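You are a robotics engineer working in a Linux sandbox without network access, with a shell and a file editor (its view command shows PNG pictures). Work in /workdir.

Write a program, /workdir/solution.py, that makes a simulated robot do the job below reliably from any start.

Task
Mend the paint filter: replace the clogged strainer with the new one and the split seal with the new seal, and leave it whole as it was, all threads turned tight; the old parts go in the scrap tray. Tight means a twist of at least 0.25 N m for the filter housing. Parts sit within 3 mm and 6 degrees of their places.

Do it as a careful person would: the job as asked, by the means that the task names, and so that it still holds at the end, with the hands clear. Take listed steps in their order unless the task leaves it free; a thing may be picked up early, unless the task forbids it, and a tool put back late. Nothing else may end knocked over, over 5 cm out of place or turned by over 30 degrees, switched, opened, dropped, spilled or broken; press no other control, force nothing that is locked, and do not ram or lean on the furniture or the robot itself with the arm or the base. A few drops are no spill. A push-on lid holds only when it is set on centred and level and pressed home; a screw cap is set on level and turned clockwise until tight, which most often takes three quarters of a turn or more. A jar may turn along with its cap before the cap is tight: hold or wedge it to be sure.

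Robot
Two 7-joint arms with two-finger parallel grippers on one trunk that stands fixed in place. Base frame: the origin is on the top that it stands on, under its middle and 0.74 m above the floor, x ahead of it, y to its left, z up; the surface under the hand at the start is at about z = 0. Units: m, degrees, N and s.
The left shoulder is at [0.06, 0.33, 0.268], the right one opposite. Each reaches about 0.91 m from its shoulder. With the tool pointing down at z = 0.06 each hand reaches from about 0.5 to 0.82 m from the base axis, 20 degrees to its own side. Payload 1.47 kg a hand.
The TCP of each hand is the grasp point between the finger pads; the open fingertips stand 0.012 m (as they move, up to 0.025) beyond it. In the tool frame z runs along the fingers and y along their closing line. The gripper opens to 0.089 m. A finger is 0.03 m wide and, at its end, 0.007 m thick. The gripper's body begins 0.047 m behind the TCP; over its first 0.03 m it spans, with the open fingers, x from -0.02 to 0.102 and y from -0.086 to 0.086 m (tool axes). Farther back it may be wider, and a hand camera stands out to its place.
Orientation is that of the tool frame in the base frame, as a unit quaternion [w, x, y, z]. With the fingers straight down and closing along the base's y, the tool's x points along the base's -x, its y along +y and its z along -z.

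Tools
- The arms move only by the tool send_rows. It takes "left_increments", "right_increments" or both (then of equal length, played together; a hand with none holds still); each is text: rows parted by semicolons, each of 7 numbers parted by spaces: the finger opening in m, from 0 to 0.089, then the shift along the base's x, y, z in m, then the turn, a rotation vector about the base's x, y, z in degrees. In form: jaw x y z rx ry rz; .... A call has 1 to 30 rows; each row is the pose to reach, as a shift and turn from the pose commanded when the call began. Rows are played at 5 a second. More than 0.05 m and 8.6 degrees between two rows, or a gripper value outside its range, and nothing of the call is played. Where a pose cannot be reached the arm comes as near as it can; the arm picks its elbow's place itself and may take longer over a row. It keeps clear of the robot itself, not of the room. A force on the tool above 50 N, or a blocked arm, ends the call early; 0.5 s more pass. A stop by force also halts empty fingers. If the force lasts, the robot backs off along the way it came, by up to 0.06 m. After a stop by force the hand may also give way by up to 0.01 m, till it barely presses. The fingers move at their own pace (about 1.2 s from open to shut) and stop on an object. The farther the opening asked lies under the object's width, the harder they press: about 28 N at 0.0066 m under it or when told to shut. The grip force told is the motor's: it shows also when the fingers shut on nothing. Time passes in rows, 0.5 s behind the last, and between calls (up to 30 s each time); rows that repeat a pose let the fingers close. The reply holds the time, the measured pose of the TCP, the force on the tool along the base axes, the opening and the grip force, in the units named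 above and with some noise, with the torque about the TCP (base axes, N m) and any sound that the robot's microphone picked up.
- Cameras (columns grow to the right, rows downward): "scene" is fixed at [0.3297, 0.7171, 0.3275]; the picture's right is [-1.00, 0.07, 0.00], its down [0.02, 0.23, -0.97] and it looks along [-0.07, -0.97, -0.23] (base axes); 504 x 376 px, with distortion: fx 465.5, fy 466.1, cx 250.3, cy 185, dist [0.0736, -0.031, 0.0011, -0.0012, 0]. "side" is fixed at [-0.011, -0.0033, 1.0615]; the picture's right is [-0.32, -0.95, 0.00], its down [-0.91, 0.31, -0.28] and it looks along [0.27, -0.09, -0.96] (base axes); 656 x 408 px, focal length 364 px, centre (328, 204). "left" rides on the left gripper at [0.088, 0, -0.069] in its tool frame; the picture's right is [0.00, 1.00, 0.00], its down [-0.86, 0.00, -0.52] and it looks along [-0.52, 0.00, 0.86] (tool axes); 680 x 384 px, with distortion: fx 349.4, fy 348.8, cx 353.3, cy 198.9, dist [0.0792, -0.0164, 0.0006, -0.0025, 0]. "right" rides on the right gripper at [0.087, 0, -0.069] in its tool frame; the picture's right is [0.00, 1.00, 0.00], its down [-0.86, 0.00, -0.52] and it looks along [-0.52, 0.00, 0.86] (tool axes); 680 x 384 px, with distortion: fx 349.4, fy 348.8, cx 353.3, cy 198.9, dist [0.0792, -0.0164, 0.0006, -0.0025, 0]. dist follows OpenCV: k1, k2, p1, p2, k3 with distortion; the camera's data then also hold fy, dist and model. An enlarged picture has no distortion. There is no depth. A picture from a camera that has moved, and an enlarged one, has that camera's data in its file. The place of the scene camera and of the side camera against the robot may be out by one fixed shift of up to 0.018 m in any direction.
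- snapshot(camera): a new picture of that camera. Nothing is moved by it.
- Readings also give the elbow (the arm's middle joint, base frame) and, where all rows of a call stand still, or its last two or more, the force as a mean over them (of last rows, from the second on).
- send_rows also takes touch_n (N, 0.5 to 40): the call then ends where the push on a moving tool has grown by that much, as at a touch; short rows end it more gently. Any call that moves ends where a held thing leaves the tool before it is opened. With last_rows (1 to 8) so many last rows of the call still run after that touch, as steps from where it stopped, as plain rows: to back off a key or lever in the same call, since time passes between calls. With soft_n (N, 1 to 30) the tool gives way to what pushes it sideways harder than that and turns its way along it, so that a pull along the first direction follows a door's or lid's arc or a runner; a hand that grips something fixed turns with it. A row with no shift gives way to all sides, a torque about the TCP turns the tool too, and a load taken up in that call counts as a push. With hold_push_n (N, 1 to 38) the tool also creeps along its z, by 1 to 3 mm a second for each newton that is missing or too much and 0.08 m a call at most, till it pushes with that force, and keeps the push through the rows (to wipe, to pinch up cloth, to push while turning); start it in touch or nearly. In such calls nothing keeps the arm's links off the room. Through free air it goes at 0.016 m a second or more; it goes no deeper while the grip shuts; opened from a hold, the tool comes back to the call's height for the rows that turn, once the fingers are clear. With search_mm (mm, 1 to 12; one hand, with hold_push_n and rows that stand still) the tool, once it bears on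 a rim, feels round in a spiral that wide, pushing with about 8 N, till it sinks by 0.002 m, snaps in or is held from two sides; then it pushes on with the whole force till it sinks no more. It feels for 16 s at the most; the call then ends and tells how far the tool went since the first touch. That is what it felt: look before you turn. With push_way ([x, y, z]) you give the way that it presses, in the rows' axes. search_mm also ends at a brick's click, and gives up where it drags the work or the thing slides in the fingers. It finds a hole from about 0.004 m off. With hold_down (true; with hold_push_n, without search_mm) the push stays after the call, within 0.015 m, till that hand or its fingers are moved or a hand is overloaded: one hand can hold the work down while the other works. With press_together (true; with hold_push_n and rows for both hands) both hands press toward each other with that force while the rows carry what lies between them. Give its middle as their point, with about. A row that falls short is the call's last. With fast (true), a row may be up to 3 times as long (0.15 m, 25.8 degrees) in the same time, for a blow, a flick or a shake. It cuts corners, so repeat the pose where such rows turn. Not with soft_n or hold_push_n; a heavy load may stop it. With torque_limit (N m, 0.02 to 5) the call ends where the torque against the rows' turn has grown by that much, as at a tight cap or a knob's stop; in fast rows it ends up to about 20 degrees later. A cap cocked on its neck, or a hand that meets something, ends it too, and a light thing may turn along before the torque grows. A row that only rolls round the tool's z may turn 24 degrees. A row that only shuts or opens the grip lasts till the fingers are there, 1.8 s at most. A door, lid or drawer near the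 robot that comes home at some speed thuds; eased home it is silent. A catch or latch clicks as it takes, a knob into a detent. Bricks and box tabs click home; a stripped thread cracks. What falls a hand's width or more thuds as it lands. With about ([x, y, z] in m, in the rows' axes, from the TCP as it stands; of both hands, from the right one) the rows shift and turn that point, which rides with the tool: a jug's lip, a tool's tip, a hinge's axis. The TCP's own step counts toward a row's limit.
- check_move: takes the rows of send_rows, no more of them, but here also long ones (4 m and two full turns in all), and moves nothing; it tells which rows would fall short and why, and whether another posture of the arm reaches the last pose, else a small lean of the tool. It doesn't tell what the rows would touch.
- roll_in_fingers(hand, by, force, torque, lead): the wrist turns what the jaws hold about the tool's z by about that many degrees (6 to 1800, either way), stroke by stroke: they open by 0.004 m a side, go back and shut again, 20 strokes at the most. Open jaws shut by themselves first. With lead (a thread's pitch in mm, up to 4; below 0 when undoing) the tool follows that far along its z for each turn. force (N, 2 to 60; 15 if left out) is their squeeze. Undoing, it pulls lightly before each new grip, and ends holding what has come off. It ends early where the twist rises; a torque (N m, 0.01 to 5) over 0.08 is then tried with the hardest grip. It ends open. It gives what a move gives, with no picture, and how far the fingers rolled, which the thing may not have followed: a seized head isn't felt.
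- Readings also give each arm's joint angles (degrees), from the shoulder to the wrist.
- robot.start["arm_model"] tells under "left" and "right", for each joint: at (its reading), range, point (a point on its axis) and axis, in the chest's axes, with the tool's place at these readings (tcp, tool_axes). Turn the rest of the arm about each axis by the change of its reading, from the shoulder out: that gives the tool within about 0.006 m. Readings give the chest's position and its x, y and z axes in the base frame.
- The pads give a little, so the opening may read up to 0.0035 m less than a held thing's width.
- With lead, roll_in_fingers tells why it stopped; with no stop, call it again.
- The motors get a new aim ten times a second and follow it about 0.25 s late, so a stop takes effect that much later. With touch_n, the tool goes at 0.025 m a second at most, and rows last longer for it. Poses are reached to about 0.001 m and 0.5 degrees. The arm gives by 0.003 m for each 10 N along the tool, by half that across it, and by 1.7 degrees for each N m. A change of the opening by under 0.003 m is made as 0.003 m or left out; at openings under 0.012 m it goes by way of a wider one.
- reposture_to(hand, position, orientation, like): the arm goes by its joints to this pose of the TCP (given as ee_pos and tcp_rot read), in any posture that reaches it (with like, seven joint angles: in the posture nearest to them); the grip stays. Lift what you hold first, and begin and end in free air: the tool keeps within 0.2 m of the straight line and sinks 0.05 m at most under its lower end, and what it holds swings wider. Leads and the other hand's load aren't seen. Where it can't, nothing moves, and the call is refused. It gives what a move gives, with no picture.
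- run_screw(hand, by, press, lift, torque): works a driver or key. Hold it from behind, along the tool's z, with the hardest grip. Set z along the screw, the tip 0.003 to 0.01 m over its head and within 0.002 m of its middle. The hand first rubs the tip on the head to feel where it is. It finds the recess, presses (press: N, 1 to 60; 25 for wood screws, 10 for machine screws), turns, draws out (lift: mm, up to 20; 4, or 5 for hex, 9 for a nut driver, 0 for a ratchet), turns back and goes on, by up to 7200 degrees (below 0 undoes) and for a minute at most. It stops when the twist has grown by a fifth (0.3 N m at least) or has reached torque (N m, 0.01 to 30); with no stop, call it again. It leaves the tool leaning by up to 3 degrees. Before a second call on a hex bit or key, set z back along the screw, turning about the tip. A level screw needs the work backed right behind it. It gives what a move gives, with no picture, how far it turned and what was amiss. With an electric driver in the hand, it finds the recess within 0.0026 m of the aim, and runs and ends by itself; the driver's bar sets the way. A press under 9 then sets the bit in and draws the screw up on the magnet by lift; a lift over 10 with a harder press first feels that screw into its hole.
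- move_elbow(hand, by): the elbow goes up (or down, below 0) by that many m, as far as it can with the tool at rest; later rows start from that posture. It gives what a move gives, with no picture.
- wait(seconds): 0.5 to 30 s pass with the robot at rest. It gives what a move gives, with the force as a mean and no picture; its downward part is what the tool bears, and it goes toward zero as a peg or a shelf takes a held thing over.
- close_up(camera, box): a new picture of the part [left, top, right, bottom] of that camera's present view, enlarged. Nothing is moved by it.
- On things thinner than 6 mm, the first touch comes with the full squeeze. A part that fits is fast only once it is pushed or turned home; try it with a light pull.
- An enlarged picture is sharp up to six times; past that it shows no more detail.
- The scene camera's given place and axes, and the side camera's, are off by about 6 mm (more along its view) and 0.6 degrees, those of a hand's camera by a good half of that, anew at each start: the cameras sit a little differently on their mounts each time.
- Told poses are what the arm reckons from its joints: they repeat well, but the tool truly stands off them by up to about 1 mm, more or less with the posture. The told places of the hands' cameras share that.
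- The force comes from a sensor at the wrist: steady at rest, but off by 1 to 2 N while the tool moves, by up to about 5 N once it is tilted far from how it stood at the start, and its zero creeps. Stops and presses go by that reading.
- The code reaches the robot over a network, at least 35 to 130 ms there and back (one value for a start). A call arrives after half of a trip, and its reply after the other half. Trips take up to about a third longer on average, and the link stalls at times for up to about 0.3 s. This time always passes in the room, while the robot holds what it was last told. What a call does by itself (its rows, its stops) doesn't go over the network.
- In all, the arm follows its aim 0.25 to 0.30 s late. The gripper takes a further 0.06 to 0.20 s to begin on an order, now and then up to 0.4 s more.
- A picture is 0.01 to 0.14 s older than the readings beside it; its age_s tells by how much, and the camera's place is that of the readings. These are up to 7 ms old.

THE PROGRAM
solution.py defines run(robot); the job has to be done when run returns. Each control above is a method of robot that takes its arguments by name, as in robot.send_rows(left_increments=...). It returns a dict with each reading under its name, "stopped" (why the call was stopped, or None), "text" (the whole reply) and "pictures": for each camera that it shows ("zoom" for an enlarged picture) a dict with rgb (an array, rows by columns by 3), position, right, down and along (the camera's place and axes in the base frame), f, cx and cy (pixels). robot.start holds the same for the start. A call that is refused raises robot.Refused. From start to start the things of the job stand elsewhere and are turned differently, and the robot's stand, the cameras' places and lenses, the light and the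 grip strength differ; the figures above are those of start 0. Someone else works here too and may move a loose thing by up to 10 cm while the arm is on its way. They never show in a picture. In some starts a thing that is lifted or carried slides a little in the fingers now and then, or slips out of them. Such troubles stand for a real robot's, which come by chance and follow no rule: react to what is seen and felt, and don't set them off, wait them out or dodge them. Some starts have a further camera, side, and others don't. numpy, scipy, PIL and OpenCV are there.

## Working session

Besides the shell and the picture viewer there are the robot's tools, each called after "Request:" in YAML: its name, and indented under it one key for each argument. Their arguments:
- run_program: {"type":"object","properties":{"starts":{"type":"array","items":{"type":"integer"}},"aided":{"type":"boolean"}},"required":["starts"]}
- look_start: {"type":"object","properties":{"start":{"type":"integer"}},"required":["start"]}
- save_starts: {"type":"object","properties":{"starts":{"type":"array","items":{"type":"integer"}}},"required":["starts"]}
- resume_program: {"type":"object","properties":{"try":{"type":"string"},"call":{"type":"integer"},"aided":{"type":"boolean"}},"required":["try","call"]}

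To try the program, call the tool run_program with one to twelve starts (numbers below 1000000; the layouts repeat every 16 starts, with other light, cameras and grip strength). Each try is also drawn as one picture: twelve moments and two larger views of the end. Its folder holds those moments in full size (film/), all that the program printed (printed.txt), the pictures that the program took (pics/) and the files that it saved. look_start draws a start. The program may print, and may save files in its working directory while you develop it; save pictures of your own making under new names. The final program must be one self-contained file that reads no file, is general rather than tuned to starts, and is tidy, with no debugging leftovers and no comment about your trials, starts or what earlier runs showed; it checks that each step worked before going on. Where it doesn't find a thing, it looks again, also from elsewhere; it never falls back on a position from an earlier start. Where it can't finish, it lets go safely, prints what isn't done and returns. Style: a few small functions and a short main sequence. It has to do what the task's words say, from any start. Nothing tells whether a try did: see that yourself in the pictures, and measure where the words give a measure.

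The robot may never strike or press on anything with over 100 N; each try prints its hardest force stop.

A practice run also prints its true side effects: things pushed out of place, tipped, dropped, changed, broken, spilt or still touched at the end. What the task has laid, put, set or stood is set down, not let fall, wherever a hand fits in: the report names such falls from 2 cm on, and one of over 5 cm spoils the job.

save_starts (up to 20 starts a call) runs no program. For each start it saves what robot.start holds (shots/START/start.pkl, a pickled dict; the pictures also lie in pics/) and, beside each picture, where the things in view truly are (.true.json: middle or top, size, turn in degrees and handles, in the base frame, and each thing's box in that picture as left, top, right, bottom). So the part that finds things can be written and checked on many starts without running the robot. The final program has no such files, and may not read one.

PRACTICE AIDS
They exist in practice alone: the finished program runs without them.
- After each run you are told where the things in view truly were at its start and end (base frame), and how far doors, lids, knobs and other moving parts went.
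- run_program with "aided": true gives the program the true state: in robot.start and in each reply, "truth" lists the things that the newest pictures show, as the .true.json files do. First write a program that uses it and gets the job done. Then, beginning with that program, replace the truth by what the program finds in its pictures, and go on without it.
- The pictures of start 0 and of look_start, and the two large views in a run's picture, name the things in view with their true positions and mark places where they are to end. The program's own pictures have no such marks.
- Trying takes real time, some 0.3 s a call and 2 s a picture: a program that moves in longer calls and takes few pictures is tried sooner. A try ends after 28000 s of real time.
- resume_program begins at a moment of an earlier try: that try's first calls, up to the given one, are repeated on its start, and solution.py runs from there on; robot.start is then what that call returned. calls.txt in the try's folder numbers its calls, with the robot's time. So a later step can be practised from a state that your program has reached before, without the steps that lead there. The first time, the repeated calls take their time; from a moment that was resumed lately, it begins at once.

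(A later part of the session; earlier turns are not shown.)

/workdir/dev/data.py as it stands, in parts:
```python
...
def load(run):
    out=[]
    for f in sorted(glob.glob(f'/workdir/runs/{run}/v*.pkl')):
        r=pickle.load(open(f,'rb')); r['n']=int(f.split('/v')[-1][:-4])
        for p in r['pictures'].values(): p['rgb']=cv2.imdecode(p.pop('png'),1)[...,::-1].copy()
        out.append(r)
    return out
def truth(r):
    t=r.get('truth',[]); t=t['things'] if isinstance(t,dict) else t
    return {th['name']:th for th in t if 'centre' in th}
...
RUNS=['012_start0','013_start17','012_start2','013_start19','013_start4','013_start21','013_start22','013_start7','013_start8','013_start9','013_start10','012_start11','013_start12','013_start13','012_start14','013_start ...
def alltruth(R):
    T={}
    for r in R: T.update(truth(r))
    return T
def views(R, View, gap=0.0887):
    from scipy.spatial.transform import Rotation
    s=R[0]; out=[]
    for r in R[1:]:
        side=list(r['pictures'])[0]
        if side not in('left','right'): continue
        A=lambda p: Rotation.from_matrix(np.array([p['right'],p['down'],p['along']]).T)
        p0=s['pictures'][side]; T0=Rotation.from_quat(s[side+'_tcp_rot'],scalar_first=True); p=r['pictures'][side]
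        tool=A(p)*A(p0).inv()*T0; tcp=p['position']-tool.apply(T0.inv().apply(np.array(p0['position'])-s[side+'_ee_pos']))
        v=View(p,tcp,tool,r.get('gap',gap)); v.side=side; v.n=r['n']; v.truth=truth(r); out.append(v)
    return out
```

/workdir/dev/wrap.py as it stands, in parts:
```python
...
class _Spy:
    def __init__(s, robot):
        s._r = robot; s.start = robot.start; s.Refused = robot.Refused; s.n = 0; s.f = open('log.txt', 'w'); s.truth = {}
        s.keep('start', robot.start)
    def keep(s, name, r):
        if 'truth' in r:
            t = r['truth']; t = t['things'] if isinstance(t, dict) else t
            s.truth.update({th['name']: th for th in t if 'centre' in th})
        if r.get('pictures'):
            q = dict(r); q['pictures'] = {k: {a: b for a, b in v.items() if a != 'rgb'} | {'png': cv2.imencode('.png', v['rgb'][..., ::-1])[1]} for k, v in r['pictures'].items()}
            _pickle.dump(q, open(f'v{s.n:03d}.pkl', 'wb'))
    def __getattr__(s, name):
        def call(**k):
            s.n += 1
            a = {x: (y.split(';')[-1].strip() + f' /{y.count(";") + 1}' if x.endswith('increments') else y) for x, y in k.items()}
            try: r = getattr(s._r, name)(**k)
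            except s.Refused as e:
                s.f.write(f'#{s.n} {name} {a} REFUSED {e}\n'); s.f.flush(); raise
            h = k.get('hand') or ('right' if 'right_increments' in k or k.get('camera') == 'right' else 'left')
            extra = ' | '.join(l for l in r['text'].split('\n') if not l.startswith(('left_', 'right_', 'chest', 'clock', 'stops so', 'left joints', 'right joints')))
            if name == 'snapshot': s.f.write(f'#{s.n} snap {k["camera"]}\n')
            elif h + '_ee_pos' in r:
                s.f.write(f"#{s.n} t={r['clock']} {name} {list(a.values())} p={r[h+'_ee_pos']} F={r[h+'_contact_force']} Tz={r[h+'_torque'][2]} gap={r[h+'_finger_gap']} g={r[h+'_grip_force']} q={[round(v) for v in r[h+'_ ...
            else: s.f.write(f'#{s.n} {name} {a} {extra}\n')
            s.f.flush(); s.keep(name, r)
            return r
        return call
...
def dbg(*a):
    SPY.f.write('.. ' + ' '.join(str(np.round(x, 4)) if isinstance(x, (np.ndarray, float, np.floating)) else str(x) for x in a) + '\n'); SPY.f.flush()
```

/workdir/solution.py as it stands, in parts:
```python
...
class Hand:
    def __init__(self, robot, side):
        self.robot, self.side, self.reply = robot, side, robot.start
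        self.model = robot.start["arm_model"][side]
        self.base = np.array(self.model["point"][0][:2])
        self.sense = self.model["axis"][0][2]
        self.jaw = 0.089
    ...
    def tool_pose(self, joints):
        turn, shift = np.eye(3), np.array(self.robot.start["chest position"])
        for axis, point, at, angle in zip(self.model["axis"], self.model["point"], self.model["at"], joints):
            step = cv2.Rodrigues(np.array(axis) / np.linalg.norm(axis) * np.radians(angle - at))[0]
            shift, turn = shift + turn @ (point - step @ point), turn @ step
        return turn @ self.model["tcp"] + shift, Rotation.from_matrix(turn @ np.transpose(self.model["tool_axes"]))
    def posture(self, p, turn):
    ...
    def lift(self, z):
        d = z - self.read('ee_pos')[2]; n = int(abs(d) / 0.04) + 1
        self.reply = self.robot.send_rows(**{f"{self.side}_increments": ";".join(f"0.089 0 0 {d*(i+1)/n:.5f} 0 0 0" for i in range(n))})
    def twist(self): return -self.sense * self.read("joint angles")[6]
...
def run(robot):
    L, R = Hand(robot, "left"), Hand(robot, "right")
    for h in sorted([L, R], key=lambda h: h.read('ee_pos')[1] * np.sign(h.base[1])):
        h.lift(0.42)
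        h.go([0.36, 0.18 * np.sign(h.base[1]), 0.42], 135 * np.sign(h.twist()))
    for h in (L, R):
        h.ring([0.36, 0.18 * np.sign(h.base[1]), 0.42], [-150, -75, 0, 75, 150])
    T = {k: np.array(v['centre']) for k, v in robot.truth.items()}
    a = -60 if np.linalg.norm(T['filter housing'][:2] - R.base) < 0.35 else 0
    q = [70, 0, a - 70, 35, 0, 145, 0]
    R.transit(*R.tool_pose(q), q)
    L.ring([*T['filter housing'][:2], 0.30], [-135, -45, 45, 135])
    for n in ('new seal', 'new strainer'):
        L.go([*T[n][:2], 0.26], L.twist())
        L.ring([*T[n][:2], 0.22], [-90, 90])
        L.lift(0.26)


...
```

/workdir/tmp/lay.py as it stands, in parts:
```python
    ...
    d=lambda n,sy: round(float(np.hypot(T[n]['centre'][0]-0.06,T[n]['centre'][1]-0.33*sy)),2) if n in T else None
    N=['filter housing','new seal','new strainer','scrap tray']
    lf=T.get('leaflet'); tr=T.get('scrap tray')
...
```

View /workdir/tmp/v.png

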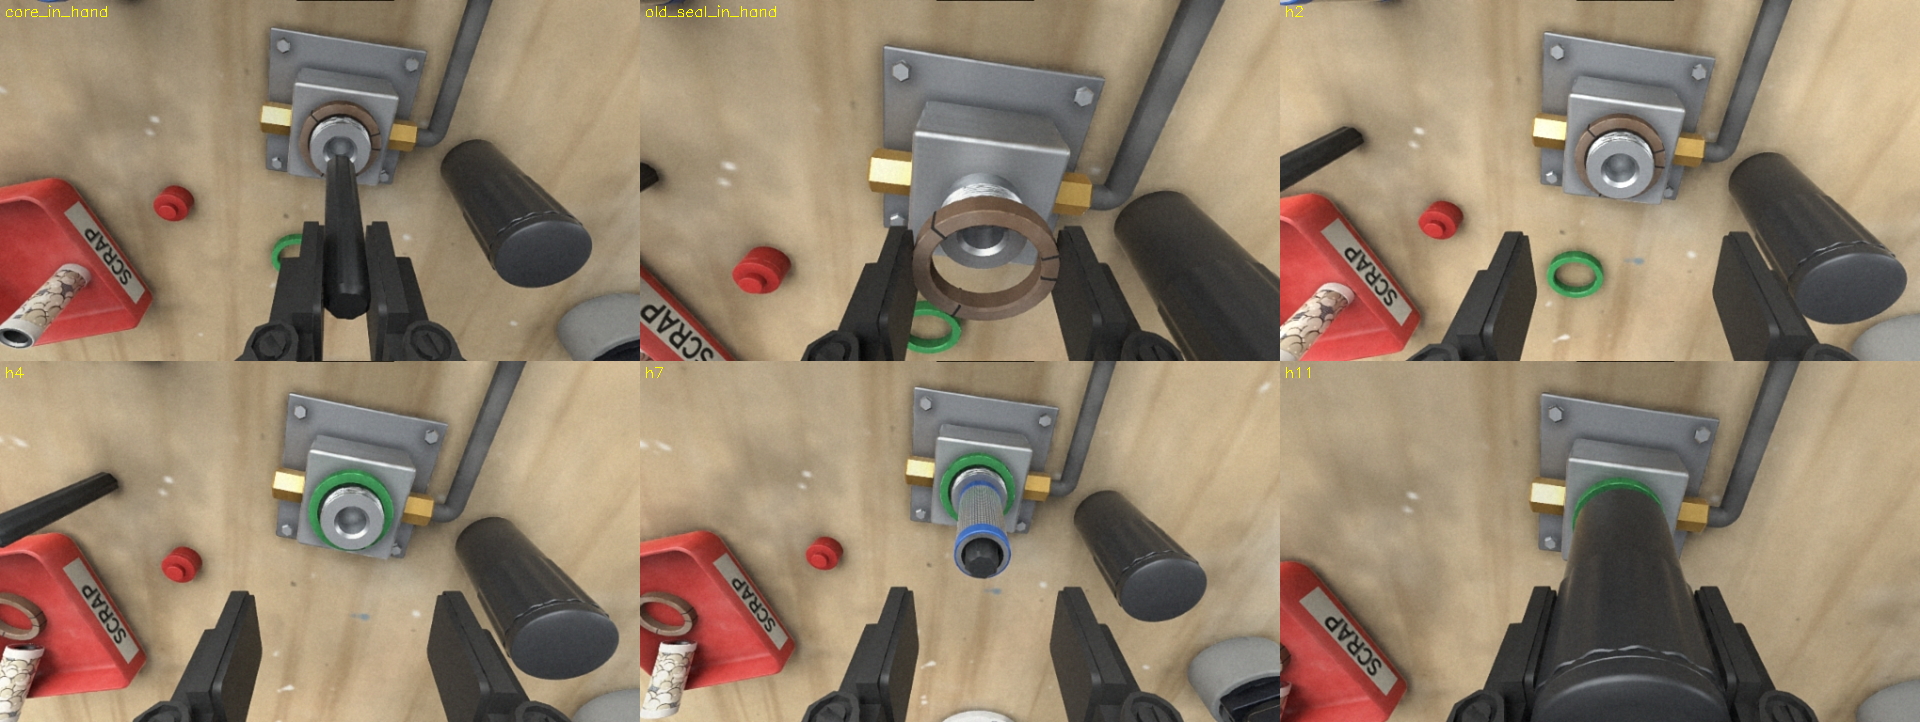

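```bash
cd /workdir/dev; cat > main.py <<'E'
"""Mend the paint filter: take it apart, swap the strainer and the seal, and screw it together again."""
from collections import namedtuple
from functools import cached_property

import cv2
import numpy as np
from scipy import ndimage, optimize
from scipy.spatial.transform import Rotation

# seat: height of the part's foot in the filter; entry: height at which it first meets the filter;
# grasp: height of the TCP over its foot.
Part = namedtuple("Part", "name colour radius bore height seat entry grasp")
HOUSING = Part("housing", "dark", 0.025, 0, 0.110, 0.060, 0.071, 0.090)
RETAINER = Part("retainer", "red", 0.014, 0, 0.016, 0.141, 0.151, 0.027)
CORE = Part("core", "dark", 0.008, 0, 0.093, 0.056, 0.071, 0.090)
NEW_STRAINER = Part("new strainer", "blue", 0.013, 0.0088, 0.070, 0.071, 0.151, 0.064)
NEW_SEAL = Part("new seal", "green", 0.026, 0.019, 0.009, 0.051, 0.071, 0.0238)
OLD_STRAINER = NEW_STRAINER._replace(name="clogged strainer", colour="pale")
OLD_SEAL = NEW_SEAL._replace(name="split seal", colour="brown")

TRAY_HALF, TRAY_RIM, TRAY_FLOOR = np.array([0.08, 0.065]), 0.035, 0.004
OPEN, LOOK, TRAVEL, SURVEY = 0.089, 0.21, 0.28, 0.42
UP = np.array([0.0, 0.0, 1.0])
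CELL = 0.005
GRID = np.stack(np.meshgrid(np.arange(-0.1, 0.95, CELL), np.arange(-0.75, 0.75, CELL), indexing="ij"), -1)


class Trouble(Exception):
    """A step that could not be done."""


# ---------------------------------------------------------------- geometry

def wrap(degrees):
    return (degrees + 180) % 360 - 180


def unit(vectors):
    return vectors / np.linalg.norm(vectors, axis=-1, keepdims=True)


def apart(a, b):
    return np.linalg.norm(np.asarray(a)[..., :2] - np.asarray(b)[..., :2], axis=-1)


def azimuth(vector):
    return np.degrees(np.arctan2(vector[1], vector[0]))


def at_height(points, z):
    xy = np.asarray(points, float)[..., :2]
    return np.concatenate([xy, np.full(xy.shape[:-1] + (1,), z)], -1)


def turned(degrees):
    return Rotation.from_euler("z", degrees, degrees=True)


def pointing_down(heading):
    """The tool's orientation with the fingers down and the camera's side toward heading."""
    return turned(heading + 180) * Rotation.from_quat([0, 1, 0, 0])


def circle(radius, z, count=8):
    angles = np.arange(count) * 2 * np.pi / count
    return np.c_[radius * np.cos(angles), radius * np.sin(angles), np.full(count, z)]


def square(half, step):
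    ticks = np.arange(-half, half + step / 2, step)
    return at_height(np.stack(np.meshgrid(ticks, ticks), -1).reshape(-1, 2), 0)


def fingertip(gap):
    """How far the fingertips stand beyond the TCP at this opening."""
    return np.sqrt(0.055 ** 2 - (gap / 2 - 0.009) ** 2) - 0.030


def gripper_points(gap):
    """Points on the underside of the gripper, in the tool frame."""
    tip = fingertip(gap)
    finger = ((0, 0), (0.008, 0), (0.016, 0.025), (0.03, 0.04), (0.042, 0.055))
    points = [[x, sign * (gap / 2 + out), tip - up] for x in (-0.016, 0, 0.016) for sign in (-1, 1) for out, up in finger]
    points += [[x, y, -0.047] for x in np.arange(-0.025, 0.111, 0.015) for y in np.linspace(-0.05, 0.05, 7)]
    return np.vstack([points, circle(0.045, -0.08, 12)])


# ---------------------------------------------------------------- seeing

def sample(image, pixels):
    return ndimage.map_coordinates(image, [pixels[..., 1], pixels[..., 0]], order=1)


class View:
    """One picture of a hand's camera, with its colours balanced on the grey fingers."""

    def __init__(self, picture, tcp, tool, gap, bias=(0, 0, 0)):
        self.lens = picture["f"], picture["fy"], picture["cx"], picture["cy"], *picture["dist"]
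        self.eye = np.array(picture["position"]) - tool.apply(bias)
        self.axes = np.array([picture[axis] for axis in ("right", "down", "along")])
        self.tcp, self.tool = tcp, tool
        self.clear = np.ones(picture["rgb"].shape[:2], np.float32)
        tip = fingertip(gap) + 0.002
        for sign in (-1, 1):
            corners = [[x, sign * (gap / 2 + out), z] for x in (-0.016, 0.016)
                       for out, z in ((-0.002, tip), (0.008, tip), (-0.002, -0.03), (0.018, -0.03))]
            cv2.fillConvexPoly(self.clear, cv2.convexHull(self.project(tcp + tool.apply(corners)).astype(np.int32)), 0)
        level = np.log(cv2.GaussianBlur(picture["rgb"].astype(np.float32), (0, 0), 0.8) + 8)
        self.light = level.mean(-1)
        self.chroma = level[..., :2] - level[..., 1:]
        self.chroma -= np.median(self.chroma[cv2.erode(1 - self.clear, np.ones((25, 25))) > 0], 0)
        self.clear[:4] = 0

    def project(self, points):
        fx, fy, cx, cy, k1, k2, p1, p2, k3 = self.lens
        x, y, z = np.moveaxis((points - self.eye) @ self.axes.T, -1, 0)
        z = np.maximum(z, 0.01)
        x, y = np.clip(x / z, -1.6, 1.6), np.clip(y / z, -1.2, 1.2)
        r = x * x + y * y
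        gain = 1 + r * (k1 + r * (k2 + r * k3))
        return np.stack([fx * (x * gain + 2 * p1 * x * y + p2 * (r + 2 * x * x)) + cx,
                         fy * (y * gain + 2 * p2 * x * y + p1 * (r + 2 * y * y)) + cy], -1)

    def colour(self, name):
        """How well each pixel fits a colour, from 0 to 1."""
        red, green = np.moveaxis(self.chroma, -1, 0)
        shade = np.percentile(self.light, 75) - self.light
        fits = {"red": (red - green - 0.3) / 0.3,
                "green": np.minimum(-red, green) / 0.15 - 0.3,
                "blue": np.minimum(-red, -green) / 0.08 - 0.5,
                "dark": np.minimum(shade / 0.3 - 0.5, 3 - np.hypot(red, green) / 0.08)}
        return np.clip(fits[name], 0, 1)

    @cached_property
    def bench(self):
        """The pixels that show bare wood: large smooth warm patches, and the pale wear that joins them."""
        warm, rosy = self.chroma @ [0.5, 0.87], self.chroma @ [0.87, -0.5]
        plain = (warm < 0.6) & (abs(rosy) < 0.12) & (self.clear > 0)
        plain &= ndimage.gaussian_gradient_magnitude(self.light, 1.0) < 0.03
        patches, _ = ndimage.label(ndimage.binary_opening(plain & (warm > 0.14), iterations=3))
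        bare = (np.bincount(patches.ravel()) > 1500)[patches] & (patches > 0)
        if bare.any():
            pale = (warm > 0.04) & (self.light > np.median(self.light[bare]) - 0.1)
            bare = ndimage.binary_propagation(bare, mask=ndimage.binary_opening(plain & (pale | (warm > 0.14)), iterations=3))
            specks, _ = ndimage.label(~bare)
            bare |= (np.bincount(specks.ravel()) < 120)[specks]
        return cv2.erode(bare * self.clear, np.ones((5, 5)))

    @cached_property
    def slopes(self):
        right, down = np.gradient(np.dstack([self.light, 1.5 * self.chroma]), axis=(1, 0))
        return (right * right).sum(-1), (right * down).sum(-1), (down * down).sum(-1)

    def edge_score(self, points, tangents):
        """How strongly the picture shows edges that run through these points along these tangents."""
        pixels = self.project(points)
        x, y = np.moveaxis(unit(self.project(points + 1e-4 * tangents) - pixels + 1e-12), -1, 0)
        xx, xy, yy = (sample(image, pixels) for image in self.slopes)
        contrast = (xx - yy) * (y * y - x * x) - 4 * xy * x * y
        return (np.maximum(contrast, 0) ** 0.25 * sample(self.clear, pixels)).mean(-1)


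def outline(part, foot, axis, eye):
    """Points and tangents of those edges of a part that are seen from eye."""
    level = (eye - foot) @ axis
    toward = eye - foot - level * axis
    front, side = unit(toward), np.cross(axis, unit(toward))
    limb = np.arccos(min(part.radius / np.linalg.norm(toward), 1))
    angles = np.radians(np.arange(-177, 180, 6))[:, None]
    outward, around = np.cos(angles) * front + np.sin(angles) * side, np.cos(angles) * side - np.sin(angles) * front
    points, tangents = [], []
    for z, faces_eye in ((0, level < 0), (part.height, level > part.height)):
        shown = (abs(angles[:, 0]) < limb) | faces_eye
        for radius in (part.radius, part.bore) if faces_eye and part.bore else (part.radius,):
            points.append(foot + z * axis + radius * outward[shown])
            tangents.append(around[shown])
    steps = np.arange(0.002, part.height - 0.001, 0.003)[:, None]
    for sign in (-1, 1):
        points.append(foot + steps * axis + part.radius * (np.cos(limb) * front + sign * np.sin(limb) * side))
        tangents.append(np.tile(axis, (len(steps), 1)))
    return np.vstack(points), np.vstack(tangents)


def fit_outline(view, part, foot, reach):
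    """Slide the outline of a standing part onto the picture's edges; gives its foot and the score."""
    for shifts in (square(reach, 0.001), square(0.001, 0.0002)):
        points, tangents = outline(part, foot, UP, view.eye)
        scores = view.edge_score(points + shifts[:, None], tangents)
        foot = foot + shifts[scores.argmax()]
    return foot, scores.max()


def colour_score(views, colour, inside, outside, feet):
    """For each foot, how much more of a colour lies on the points inside a thing than on those around it."""
    images = [view.colour(colour) for view in views]
    shares = []
    for points, spread in ((inside, 3), (outside, 1)):
        total, weight = 0, 0.3
        for view, image in zip(views, images):
            pixels = view.project(feet[:, None] + points)
            total += sample(cv2.dilate(image, np.ones((spread, spread))) * view.clear, pixels).mean(-1)
            weight += sample(view.clear, pixels).mean(-1)
        shares.append(total / weight)
    return shares[0] - shares[1]


def colour_points(part):
    """Points that show a standing part's colour, and points around it that do not."""
    wall = (part.radius + part.bore) / 2 if part.bore else 0.6 * part.radius
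    levels = (0.003, part.height - 0.003) if part.bore else np.linspace(0.005, part.height, 4)
    return (np.vstack([circle(wall, z, 16 // len(levels)) for z in levels]),
            np.vstack([circle(part.radius + 0.017, z) for z in (part.height / 2, part.height)]))


def spot(views, part, feet, reach=0.008):
    """The likeliest of these feet for a standing part, by colour and outline; None if it is not there."""
    inside, outside = colour_points(part)
    scores = colour_score(views, part.colour, inside, outside, feet)
    best, found = 0, None
    for _ in range(6):
        guess, colour = feet[scores.argmax()], scores.max()
        scores = np.where(apart(feet, guess) < 0.03, -1, scores)
        fits = [fit_outline(view, part, guess, reach) for view in views
                if sample(view.clear, view.project(guess + inside)).mean() > 0.9]
        if fits and colour > 0.04:
            edges = np.percentile([score for _, score in fits], 75)
            dbg('  cand', part.name, guess, colour, edges, len(fits))
            if edges > 0.24 and colour * edges ** 2 > best:
                best, found = colour * edges ** 2, np.median([foot for foot, _ in fits], 0)
    return found


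def spot_tray(views, centres):
    """The tray's middle and turn, searched round these centres; None if it is not there."""
    ticks = np.linspace(-1, 1, 7)
    border = np.array([[x, y] for x in ticks for y in ticks if max(abs(x), abs(y)) == 1])
    inside = np.vstack([at_height(border * (TRAY_HALF - 0.006), 0.03), at_height(border[::3] * 0.04, 0.02)])
    outside = at_height(border * (TRAY_HALF + 0.008), 0.03)
    centre = centres[colour_score(views, "red", circle(0.045, 0.02), circle(0.13, 0.02), centres).argmax()]
    yaw = 0
    for shifts, turns in ((square(0.04, 0.008), range(0, 180, 12)), (square(0.008, 0.002), range(-9, 10, 3))):
        scores = np.array([colour_score(views, "red", turned(yaw + turn).apply(inside), turned(yaw + turn).apply(outside),
                                        centre + shifts) for turn in turns])
        turn, shift = np.unravel_index(scores.argmax(), scores.shape)
        centre, yaw = centre + shifts[shift], yaw + turns[turn]
    dbg('  tray', centre, yaw, scores.max())
    return (centre, yaw) if scores.max() > 0.4 else None


def carve(views):
    """A map of heights over the bench: a place is free where bare wood is seen through it."""
    levels = np.r_[0:0.1:0.01, 0.1:0.42:0.02]
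    free = []
    for z in levels:
        pixels = [view.project(at_height(GRID, z)) for view in views]
        bare = sum(sample(view.bench, at) > 0.5 for view, at in zip(views, pixels))
        seen = sum(sample(view.clear, at) > 0.5 for view, at in zip(views, pixels))
        free.append(bare >= np.clip(seen / 3, 1, 2))
    free = np.array(free)
    free[:5] = np.logical_and.accumulate(free[4::-1])[::-1]  # a pipe may run over bare wood
    return np.where(free.any(0), levels[free.argmax(0)], 0.45)


# ---------------------------------------------------------------- moving

class Hand:
    """One arm with its gripper and camera."""

    def __init__(self, robot, side):
        self.robot, self.side, self.reply = robot, side, robot.start
        self.model = robot.start["arm_model"][side]
        self.base = np.array(self.model["point"][0][:2])
        self.sense = self.model["axis"][0][2]
        self.jaw, self.aim, self.bias = OPEN, self.tool, np.zeros(3)

    def read(self, name):
        return np.array(self.reply[f"{self.side}_{name}"])

    @property
    def position(self):
        return self.read("ee_pos")

    @property
    def tool(self):
        return Rotation.from_quat(self.read("tcp_rot"), scalar_first=True)

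    @property
    def twist(self):
        """The tool's heading, counted from the direction in which the arm stretches."""
        return -self.sense * self.read("joint angles")[6]

    def heading(self, point, twist):
        return azimuth(point[:2] - self.base) + twist

    def tool_pose(self, joints):
        turn, shift = np.eye(3), np.array(self.robot.start["chest position"])
        for axis, point, at, angle in zip(self.model["axis"], self.model["point"], self.model["at"], joints):
            step = Rotation.from_rotvec(unit(np.array(axis)) * (angle - at), degrees=True).as_matrix()
            shift, turn = shift + turn @ (point - step @ point), turn @ step
        return turn @ self.model["tcp"] + shift, Rotation.from_matrix(turn @ np.transpose(self.model["tool_axes"]))

    def posture(self, point, aim, twist):
        """Joint angles that reach a pose with the elbow up."""
        def miss(angles):
            at, tool = self.tool_pose(np.insert(angles, 2, 0))
            return np.r_[at - point, 0.2 * (tool * aim.inv()).as_rotvec()]
        guess = [self.sense * self.heading(point, 0), 0, 100, 0, 80, -self.sense * twist]
        return np.insert(optimize.least_squares(miss, guess).x, 2, 0)

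    def swing(self, point, aim, joints):
        try:
            self.reply = self.robot.reposture_to(hand=self.side, position=point.tolist(), like=[float(a) for a in joints],
                                                 orientation=aim.as_quat(scalar_first=True).tolist())
        except self.robot.Refused:
            return False
        self.aim = aim
        return not self.reply["stopped"]

    def go(self, point, twist):
        """Swing through free air to a point, fingers down; False where that did not work."""
        aim = pointing_down(self.heading(point, twist))
        return self.swing(point, aim, self.posture(point, aim, twist))

    def play(self, rows, **options):
        text = ";".join(" ".join(f"{value:.5f}" for value in (self.jaw, *row)) for row in rows)
        self.reply = self.robot.send_rows(**{f"{self.side}_increments": text}, **options)
        return not self.reply["stopped"]

    def slide(self, target, step=0.02, **options):
        """Line up over or under the target, then go to its height; False where a force ended the move."""
        while True:
            shift = target - self.position
            turn = (self.aim * self.tool.inv()).as_rotvec(degrees=True)
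            count = int(abs(shift[2]) / step) + 1
            rows = [[*shift[:2], shift[2] * (k + 1) / count, *turn] for k in range(min(count, 28))]
            if not self.play(rows + rows[-1:] * (count <= 28), **options):
                return False
            if count <= 28 or abs(target[2] - self.position[2]) > abs(shift[2]) - step:
                return True

    def rise(self, z, **options):
        return self.position[2] > z - 0.005 or self.slide(at_height(self.position, z), **options)

    def fingers(self, opening):
        self.jaw = min(opening, OPEN)
        self.play([[0] * 6] * 3)

    def look(self):
        self.reply = self.robot.wait(seconds=0.5)
        picture = self.robot.snapshot(camera=self.side)["pictures"][self.side]
        return View(picture, self.position, self.tool, self.read("finger_gap"), self.bias)

    def look_round(self, point, twists):
        return [self.look() for twist in sorted(twists, reverse=bool(self.twist > 0)) if self.go(point, twist)]

    def roll(self, by, **options):
        self.reply = self.robot.roll_in_fingers(hand=self.side, by=by, lead=1.5 * np.sign(by), force=30, **options)
        self.aim = pointing_down(azimuth(self.tool.apply([1, 0, 0])))
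        return self.reply["stopped"] or ""

    def holds(self, part):
        return self.read("grip_force") > 5 and abs(self.read("finger_gap") - 2 * part.radius + 0.001) < 0.004


# ---------------------------------------------------------------- the bench

class Bench:
    """What stands where: the fixed surroundings as a map of heights, the filter, the tray and the parts."""

    def __init__(self, views):
        self.ground = carve(views)
        near_wood = ndimage.uniform_filter((self.ground == 0) * 1.0, 41) > 0.15
        feet = at_height(GRID[(self.ground > 0) & near_wood], 0)
        self.feet = {part: spot(views, part, at_height(feet, part.seat * (part is HOUSING)), 0.016)
                     for part in (HOUSING, NEW_SEAL, NEW_STRAINER)}
        self.tray = spot_tray(views, feet)
        self.axis = self.feet[HOUSING]

    def complete(self):
        return self.tray is not None and all(foot is not None for foot in self.feet.values())

    def over_tray(self, points, margin):
        centre, yaw = self.tray
        local = (points[..., :2] - centre[:2]) @ turned(yaw).as_matrix()[:2, :2]
        return (abs(local) < TRAY_HALF + margin).all(-1)

    def take_loose_things_off_the_map(self):
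        for part in (NEW_SEAL, NEW_STRAINER):
            self.ground[apart(GRID, self.feet[part]) < part.radius + 0.018] = 0
        self.ground[self.over_tray(GRID, 0.025) & (self.ground < 0.25)] = 0
        distance = apart(GRID, self.axis)
        base = np.select([distance < 0.02, distance < 0.045, distance < 0.1], [0.071, 0.051, 0.035], 1)
        self.ground = np.minimum(self.ground, base)

    def heights(self, without):
        heights = np.maximum(self.ground, TRAY_RIM * (self.over_tray(GRID, 0.004) & ~self.over_tray(GRID, -0.012)))
        for part, foot in self.feet.items():
            if part is not without:
                heights = np.maximum(heights, (foot[2] + part.height + 0.005) * (apart(GRID, foot) < part.radius + 0.004))
        return heights

    def twists(self, hand, part, foot):
        """The wrist's twists for handling a part here, those first that keep the gripper clearest."""
        heights = self.heights(without=part)
        maps = [ndimage.maximum_filter(heights, size) for size in (1, 5, 9)]
        costs = {}
        for twist in range(-160, 161, 10):
            points = foot + part.grasp * UP + pointing_down(hand.heading(foot, twist)).apply(gripper_points(2 * part.radius + 0.016))
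            cells = np.round((points[:, :2] - GRID[0, 0]) / CELL).astype(int).clip(0, np.array(heights.shape) - 1)
            overlaps = [np.clip(grown[tuple(cells.T)] - points[:, 2], 0, 0.03).sum() for grown in maps]
            costs[twist] = np.dot(overlaps, [1, 0.2, 0.05]) + 1e-5 * abs(twist - hand.twist)
        order = sorted(costs, key=costs.get)
        dbg('  twists', part.name, [(t, round(float(costs[t]), 3)) for t in order[:3]])
        return order

    def free_spot(self, hand, part):
        """A bare place in easy reach, well apart from everything and near the filter."""
        taken = (self.heights(without=part) > 0) | self.over_tray(GRID, 0)
        room = ndimage.distance_transform_edt(~taken) * CELL
        reach = apart(GRID, hand.base)
        merit = np.minimum(room, 0.11) - 0.15 * apart(GRID, self.axis) - ((reach < 0.27) | (reach > 0.62) | (room < 0.04))
        cell = np.unravel_index(merit.argmax(), merit.shape)
        dbg('  spot', part.name, GRID[cell], room[cell])
        return at_height(GRID[cell], 0)

    def tray_spot(self, hand, part):
        """The end of the tray for an old part: the nearer one for the strainer, the free one for the seal."""
        centre, yaw = self.tray
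        ends = [at_height(centre + turned(yaw).apply([x, 0, 0]), TRAY_FLOOR)
                for x in np.array([-1, 1]) * (TRAY_HALF[0] - part.radius - 0.02)]
        if part is OLD_SEAL:
            return max(ends, key=lambda end: apart(end, self.feet[OLD_STRAINER]))
        return max(ends, key=lambda end: abs(apart(end, hand.base) - 0.45))


# ---------------------------------------------------------------- the job

def survey(robot):
    """Look over the bench with both hands, choose the working hand and fold the other arm away."""
    hands = [Hand(robot, side) for side in ("left", "right")]
    posts = {hand: np.array([0.36, 0.18 * np.sign(hand.base[1]), SURVEY]) for hand in hands}
    for hand in sorted(hands, key=lambda hand: hand.position[1] * np.sign(hand.base[1])):
        hand.rise(SURVEY)
        hand.go(posts[hand], 135 * np.sign(hand.twist))
    views = [view for hand in hands for view in hand.look_round(posts[hand], range(-150, 151, 75))]
    bench = Bench(views)
    if not bench.complete():
        raise Trouble("not all things of the job were found")
    bench.take_loose_things_off_the_map()
    worker, idle = hands
    swung = -60 if apart(bench.axis, idle.base) < 0.35 else 0
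    joints = [70, 0, swung - 70, 35, 0, 145, 0]
    idle.swing(*idle.tool_pose(joints), joints)
    return worker, bench


def centre_on_filter(hand, bench):
    """Views from all round give the filter's axis, and how far the camera sits off its told place."""
    for reach in (0.016, 0.004):
        views = hand.look_round(at_height(bench.axis, 0.25), (-135, -45, 45, 135) if reach < 0.01 else (-90, 90))
        feet = np.array([fit_outline(view, HOUSING, bench.axis, reach)[0] for view in views])
        bench.axis = feet.mean(0)
        hand.bias += np.mean([view.tool.inv().apply(foot - bench.axis) for view, foot in zip(views, feet)], 0)
        dbg('axis', bench.axis, 'bias', hand.bias, (feet - bench.axis)[:, :2].ravel(), TRUE('filter housing'))
    for part in (HOUSING, RETAINER, OLD_STRAINER, CORE, OLD_SEAL):
        bench.feet[part] = at_height(bench.axis, part.seat)


def hover(hand, bench, part, foot, z):
    hand.rise(z)
    for twist in bench.twists(hand, part, foot)[:12]:
        if hand.go(at_height(foot, z), twist):
            return twist
    raise Trouble(f"the place for the {part.name} is out of reach")


def locate(hand, bench, part):
    """Measure where a part stands from two opposite sides, following it if it was moved."""
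    for _ in range(5):
        guess = bench.feet[part]
        twist = hover(hand, bench, part, guess, LOOK)
        hand.go(at_height(guess, LOOK), np.clip(twist - np.copysign(180, twist), -170, 170))
        views = [hand.look()]
        hand.go(at_height(guess, LOOK), twist)
        views.append(hand.look())
        found = spot(views, part, guess + square(0.13, 0.004))
        if found is None:
            raise Trouble(f"the {part.name} was not found")
        fits = [fit_outline(view, part, found, 0.005) for view in views]
        bench.feet[part] = np.mean([foot for foot, _ in fits], 0)
        dbg('locate', part.name, 'guess', guess, fits[0][0], fits[1][0], fits[0][1], fits[1][1], TRUE(part.name))
        if apart(guess, bench.feet[part]) < 0.012 and apart(fits[0][0], fits[1][0]) < 0.006:
            return
    raise Trouble(f"the {part.name} could not be measured")


def grasp(hand, bench, part):
    target = bench.feet[part] + part.grasp * UP
    hand.jaw = 2 * part.radius + 0.016
    hand.slide(at_height(target, hand.position[2]))
    if not hand.slide(target + 0.004 * UP, 0.005, touch_n=6):
        raise Trouble(f"something is in the way of the {part.name}")
    hand.slide(target, 0.002)
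    hand.fingers(0)
    hand.look()
    dbg('grasp', part.name, 'off', (hand.position - target) * 1000, 'F', hand.tool.inv().apply(hand.read('contact_force')), TRUE(part.name))
    if not hand.holds(part):
        raise Trouble(f"the {part.name} was not gripped")


def carry(hand, bench, part, foot):
    hand.rise(TRAVEL, step=0.01)
    hand.look()
    dbg('lifted', part.name, HELD(hand, part))
    hover(hand, bench, part, foot, TRAVEL)
    hand.look()
    dbg('carried', part.name, HELD(hand, part))
    if not hand.holds(part):
        raise Trouble(f"the {part.name} was lost")


def release(hand, bench, part, foot):
    hand.fingers(2 * part.radius + 0.012)
    bench.feet[part] = foot
    hand.rise(LOOK, step=0.01)
    hand.fingers(OPEN)
    hand.look()
    dbg('released', part.name, foot, TRUE(part.name))


def set_down(hand, bench, part, foot):
    carry(hand, bench, part, foot)
    target = foot + part.grasp * UP
    if hand.slide(target + 0.015 * UP, 0.005, touch_n=4):
        hand.slide(target - 0.006 * UP, 0.001, touch_n=2)
    dbg('touch', part.name, (hand.position - target) * 1000)
    release(hand, bench, part, foot)


def insert(hand, bench, part):
    foot = at_height(bench.axis, part.seat)
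    carry(hand, bench, part, foot)
    target = foot + part.grasp * UP
    hand.slide(at_height(target, part.entry + part.grasp + 0.012), 0.005, touch_n=4)
    hand.look()
    dbg('entry', part.name, HELD(hand, part))
    hand.slide(at_height(target, part.entry + part.grasp + 0.003), 0.002, touch_n=3)
    hand.slide(target - 0.004 * UP, 0.0015, touch_n=3)
    dbg('touch', part.name, (hand.position - target) * 1000)
    if hand.position[2] > target[2] + 0.006:
        hand.play([[0] * 6] * 5, hold_push_n=6, search_mm=3)
        dbg('searched', part.name, (hand.position - target) * 1000)
        hand.slide(at_height(hand.position, target[2] - 0.004), 0.0015, touch_n=3)
        dbg('touch', part.name, (hand.position - target) * 1000)
    return foot


def unscrew(hand):
    for _ in range(4):
        if "come off" in hand.roll(-900):
            hand.fingers(0)
            return
    raise Trouble("the housing does not come off")


def tighten(hand):
    for _ in range(4):
        if "rose" in hand.roll(900, torque=0.5):
            return
    raise Trouble("the housing does not get tight")


def run(robot):
    try:
        hand, bench = survey(robot)
        dbg('survey', *[(p.name, np.round(f, 3), TRUE(p.name)) for p, f in bench.feet.items()], bench.tray, TRUE('scrap tray'))
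        centre_on_filter(hand, bench)
        for part in (HOUSING, RETAINER, OLD_STRAINER, CORE, OLD_SEAL):
            hover(hand, bench, part, bench.feet[part], 0.23)
            grasp(hand, bench, part)
            if part is HOUSING:
                unscrew(hand)
            set_down(hand, bench, part, bench.tray_spot(hand, part) if part in (OLD_STRAINER, OLD_SEAL) else bench.free_spot(hand, part))
        for part in (NEW_SEAL, CORE, NEW_STRAINER, RETAINER, HOUSING):
            locate(hand, bench, part)
            grasp(hand, bench, part)
            foot = insert(hand, bench, part)
            if part is HOUSING:
                tighten(hand)
            release(hand, bench, part, foot)
    except Trouble as trouble:
        print("Not done:", trouble)
E
python3 - <<'E'
s=open('/workdir/dev/wrap.py').read()
s=s.replace("s.truth.update({th['name']: th for th in t if 'centre' in th})","""new = {th['name']: th for th in t if 'centre' in th}
            for k, th in new.items():
                o = s.truth.get(k)
                if o and k in ('scrap tray', 'leaflet', 'new seal', 'new strainer') and k not in s.seenmove and np.linalg.norm(np.subtract(o['centre'], th['centre'])) > 0.004:
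                    s.f.write(f">> MOVED {k} {o['centre']} -> {th['centre']} yaw {o['yaw']}->{th['yaw']}\\n"); s.seenmove.add(k)
            s.truth.update(new); s.fresh = set(new)""")
s=s.replace("s.truth = {}\n","s.truth = {}; s.seenmove = set(); s.fresh = set(); s.last = {}\n")
s=s.replace("q = dict(r); q['pictures']","q = dict(r); q['last'] = s.last; q['pictures']")
s=s.replace("            s.f.flush(); s.keep(name, r)\n","            if 'left_ee_pos' in r: s.last = {x: y for x, y in r.items() if x.endswith(('ee_pos', 'tcp_rot', 'finger_gap'))}\n            s.f.flush(); s.keep(name, r)\n")
s=s.replace("if name == 'snapshot': s.f.write","if name == 'wait': pass\n            elif name == 'snapshot': s.f.write")
s+='''
def TRUE(name):
    name = name if name in SPY.truth else 'filter ' + name
    t = SPY.truth.get(name)
    return None if t is None else f"T{t['centre']}t{t['tilt']}" + ('' if name in SPY.fresh else '?')
def HELD(hand, part):
    name = part.name if part.name in SPY.truth else 'filter ' + part.name
    t = SPY.truth.get(name)
    if t is None: return None
    return f"inhand {np.round(hand.tool.inv().apply(t['centre'] - hand.position) * 1000, 1)} tilt {t['tilt']} gap {hand.read('finger_gap')}" + ('' if name in SPY.fresh else '?')
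'''
open('/workdir/dev/wrap.py','w').write(s)
E
cat > mk.sh <<'E'
#!/bin/bash
cat /workdir/dev/main.py /workdir/dev/wrap.py > /workdir/solution.py
E
chmod +x mk.sh; ./mk.sh; cat > /tmp/g.py <<'E'
import sys,time; sys.path.insert(0,'/workdir/dev')
from data import *
import main; from main import *
main.dbg=lambda *a: None
for run in RUNS:
    R=load(run); T=alltruth(R); V=views(R[:11],View); t=time.time(); b=Bench(V)
    print(run[4:].ljust(8),[None if f is None else round(float(apart(f,T[p.name if p.name in T else 'filter '+p.name]['centre']))*1000,1) for p,f in b.feet.items()], np.round((b.tray[0]-T['scrap tray']['centre'])[:2]*1000), wrap(2*(b.tray[1]-T['scrap tray']['yaw']))/2, round(time.time()-t,1))
E
python3 /tmp/g.py
```

```text
start0   [3.5, 6.6, 3.0] [4. 4.] 0.0 5.5
start17  [3.8, 3.8, 3.3] [0. 5.] 0.0 5.4
start2   [4.3, 1.7, 1.5] [-3. -5.] 0.0 5.5
start19  [1.8, 2.2, 3.4] [ 3. -4.] 0.0 5.3
start4   [2.0, 0.3, 1.8] [0. 2.] -1.0 5.8
start21  [3.4, 4.4, 2.2] [ 4. -2.] 1.0 5.7
start22  [1.8, 0.8, 2.7] [ 2. -5.] 0.0 5.0
start7   [1.3, 2.2, 2.1] [-3. -3.] 0.0 5.6
start8   [3.4, 6.1, 3.8] [-1. -3.] 1.0 5.6
start9   [3.6, 2.5, 3.0] [ 3. -3.] 0.0 5.3
start10  [1.5, 2.9, 1.0] [ 3. -4.] 0.0 5.3
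start11  [3.0, 1.5, 1.8] [ 2. -1.] 2.0 5.2
start12  [0.8, 1.5, 1.2] [-1.  2.] 1.0 5.8
start13  [3.9, 3.2, 2.8] [1. 2.] 0.0 5.6
start14  [0.5, 1.2, 3.1] [4. 2.] 0.0 5.3
start15  [6.1, 2.6, 4.5] [2. 0.] 0.0 5.4
```

Request:
run_program:
  starts: [5,0]
  aided: true

```text
start 5: the program ran to its end; ended at 806 s after 317 calls; force stops 0; side effects: none; picture: runs/014_start5/film.png
truly, at the start (base frame, m): new seal middle [0.282, 0.211, 0.005], turned -27.0 degrees; new strainer middle [0.528, 0.148, 0.035], turned -92.0 degrees; filter housing middle [0.375, 0.092, 0.117], turned -135.0 degrees; split seal middle [0.375, 0.092, 0.056], turned -135.0 degrees; scrap tray top [0.424, 0.398, 0.004], turned -25.0 degrees; scrap tray middle [0.424, 0.398, 0.018], turned -25.0 degrees
truly, at the end (base frame, m): new seal middle [0.375, 0.092, 0.056], turned -165.0 degrees; new strainer middle [0.374, 0.092, 0.106], turned -8.0 degrees; filter housing middle [0.375, 0.092, 0.117], turned 164.0 degrees; clogged strainer middle [0.38, 0.42, 0.039], turned -3.0 degrees; split seal middle [0.453, 0.382, 0.009], turned 40.0 degrees; scrap tray top [0.424, 0.398, 0.004], turned -25.0 degrees; leaflet middle [0.645, 0.071, 0.133], turned -134.0 degrees; scrap tray middle [0.424, 0.398, 0.018], turned -25.0 degrees

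start 0: the program ran to its end; ended at 825 s after 331 calls; force stops 0; side effects: none; picture: runs/014_start0/film.png
truly, at the start (base frame, m): new seal middle [0.158, -0.12, 0.005], turned -99.0 degrees; new strainer middle [0.338, -0.218, 0.035], turned -60.0 degrees; filter housing middle [0.25, -0.22, 0.117], turned -90.0 degrees; split seal middle [0.25, -0.22, 0.056], turned -90.0 degrees; scrap tray top [0.16, 0.12, 0.004], turned -90.0 degrees; leaflet middle [0.538, 0.039, 0.133], turned -93.0 degrees; scrap tray middle [0.16, 0.12, 0.018], turned -90.0 degrees
truly, at the end (base frame, m): new seal middle [0.25, -0.22, 0.056], turned -126.0 degrees; new strainer middle [0.249, -0.22, 0.106], turned -129.0 degrees; filter housing middle [0.25, -0.22, 0.117], turned 66.0 degrees; clogged strainer middle [0.163, 0.172, 0.039], turned -69.0 degrees; split seal middle [0.163, 0.091, 0.009], turned -101.0 degrees; scrap tray top [0.16, 0.12, 0.004], turned -90.0 degrees; leaflet middle [0.538, 0.039, 0.133], turned -93.0 degrees; scrap tray middle [0.16, 0.12, 0.018], turned -90.0 degrees
```

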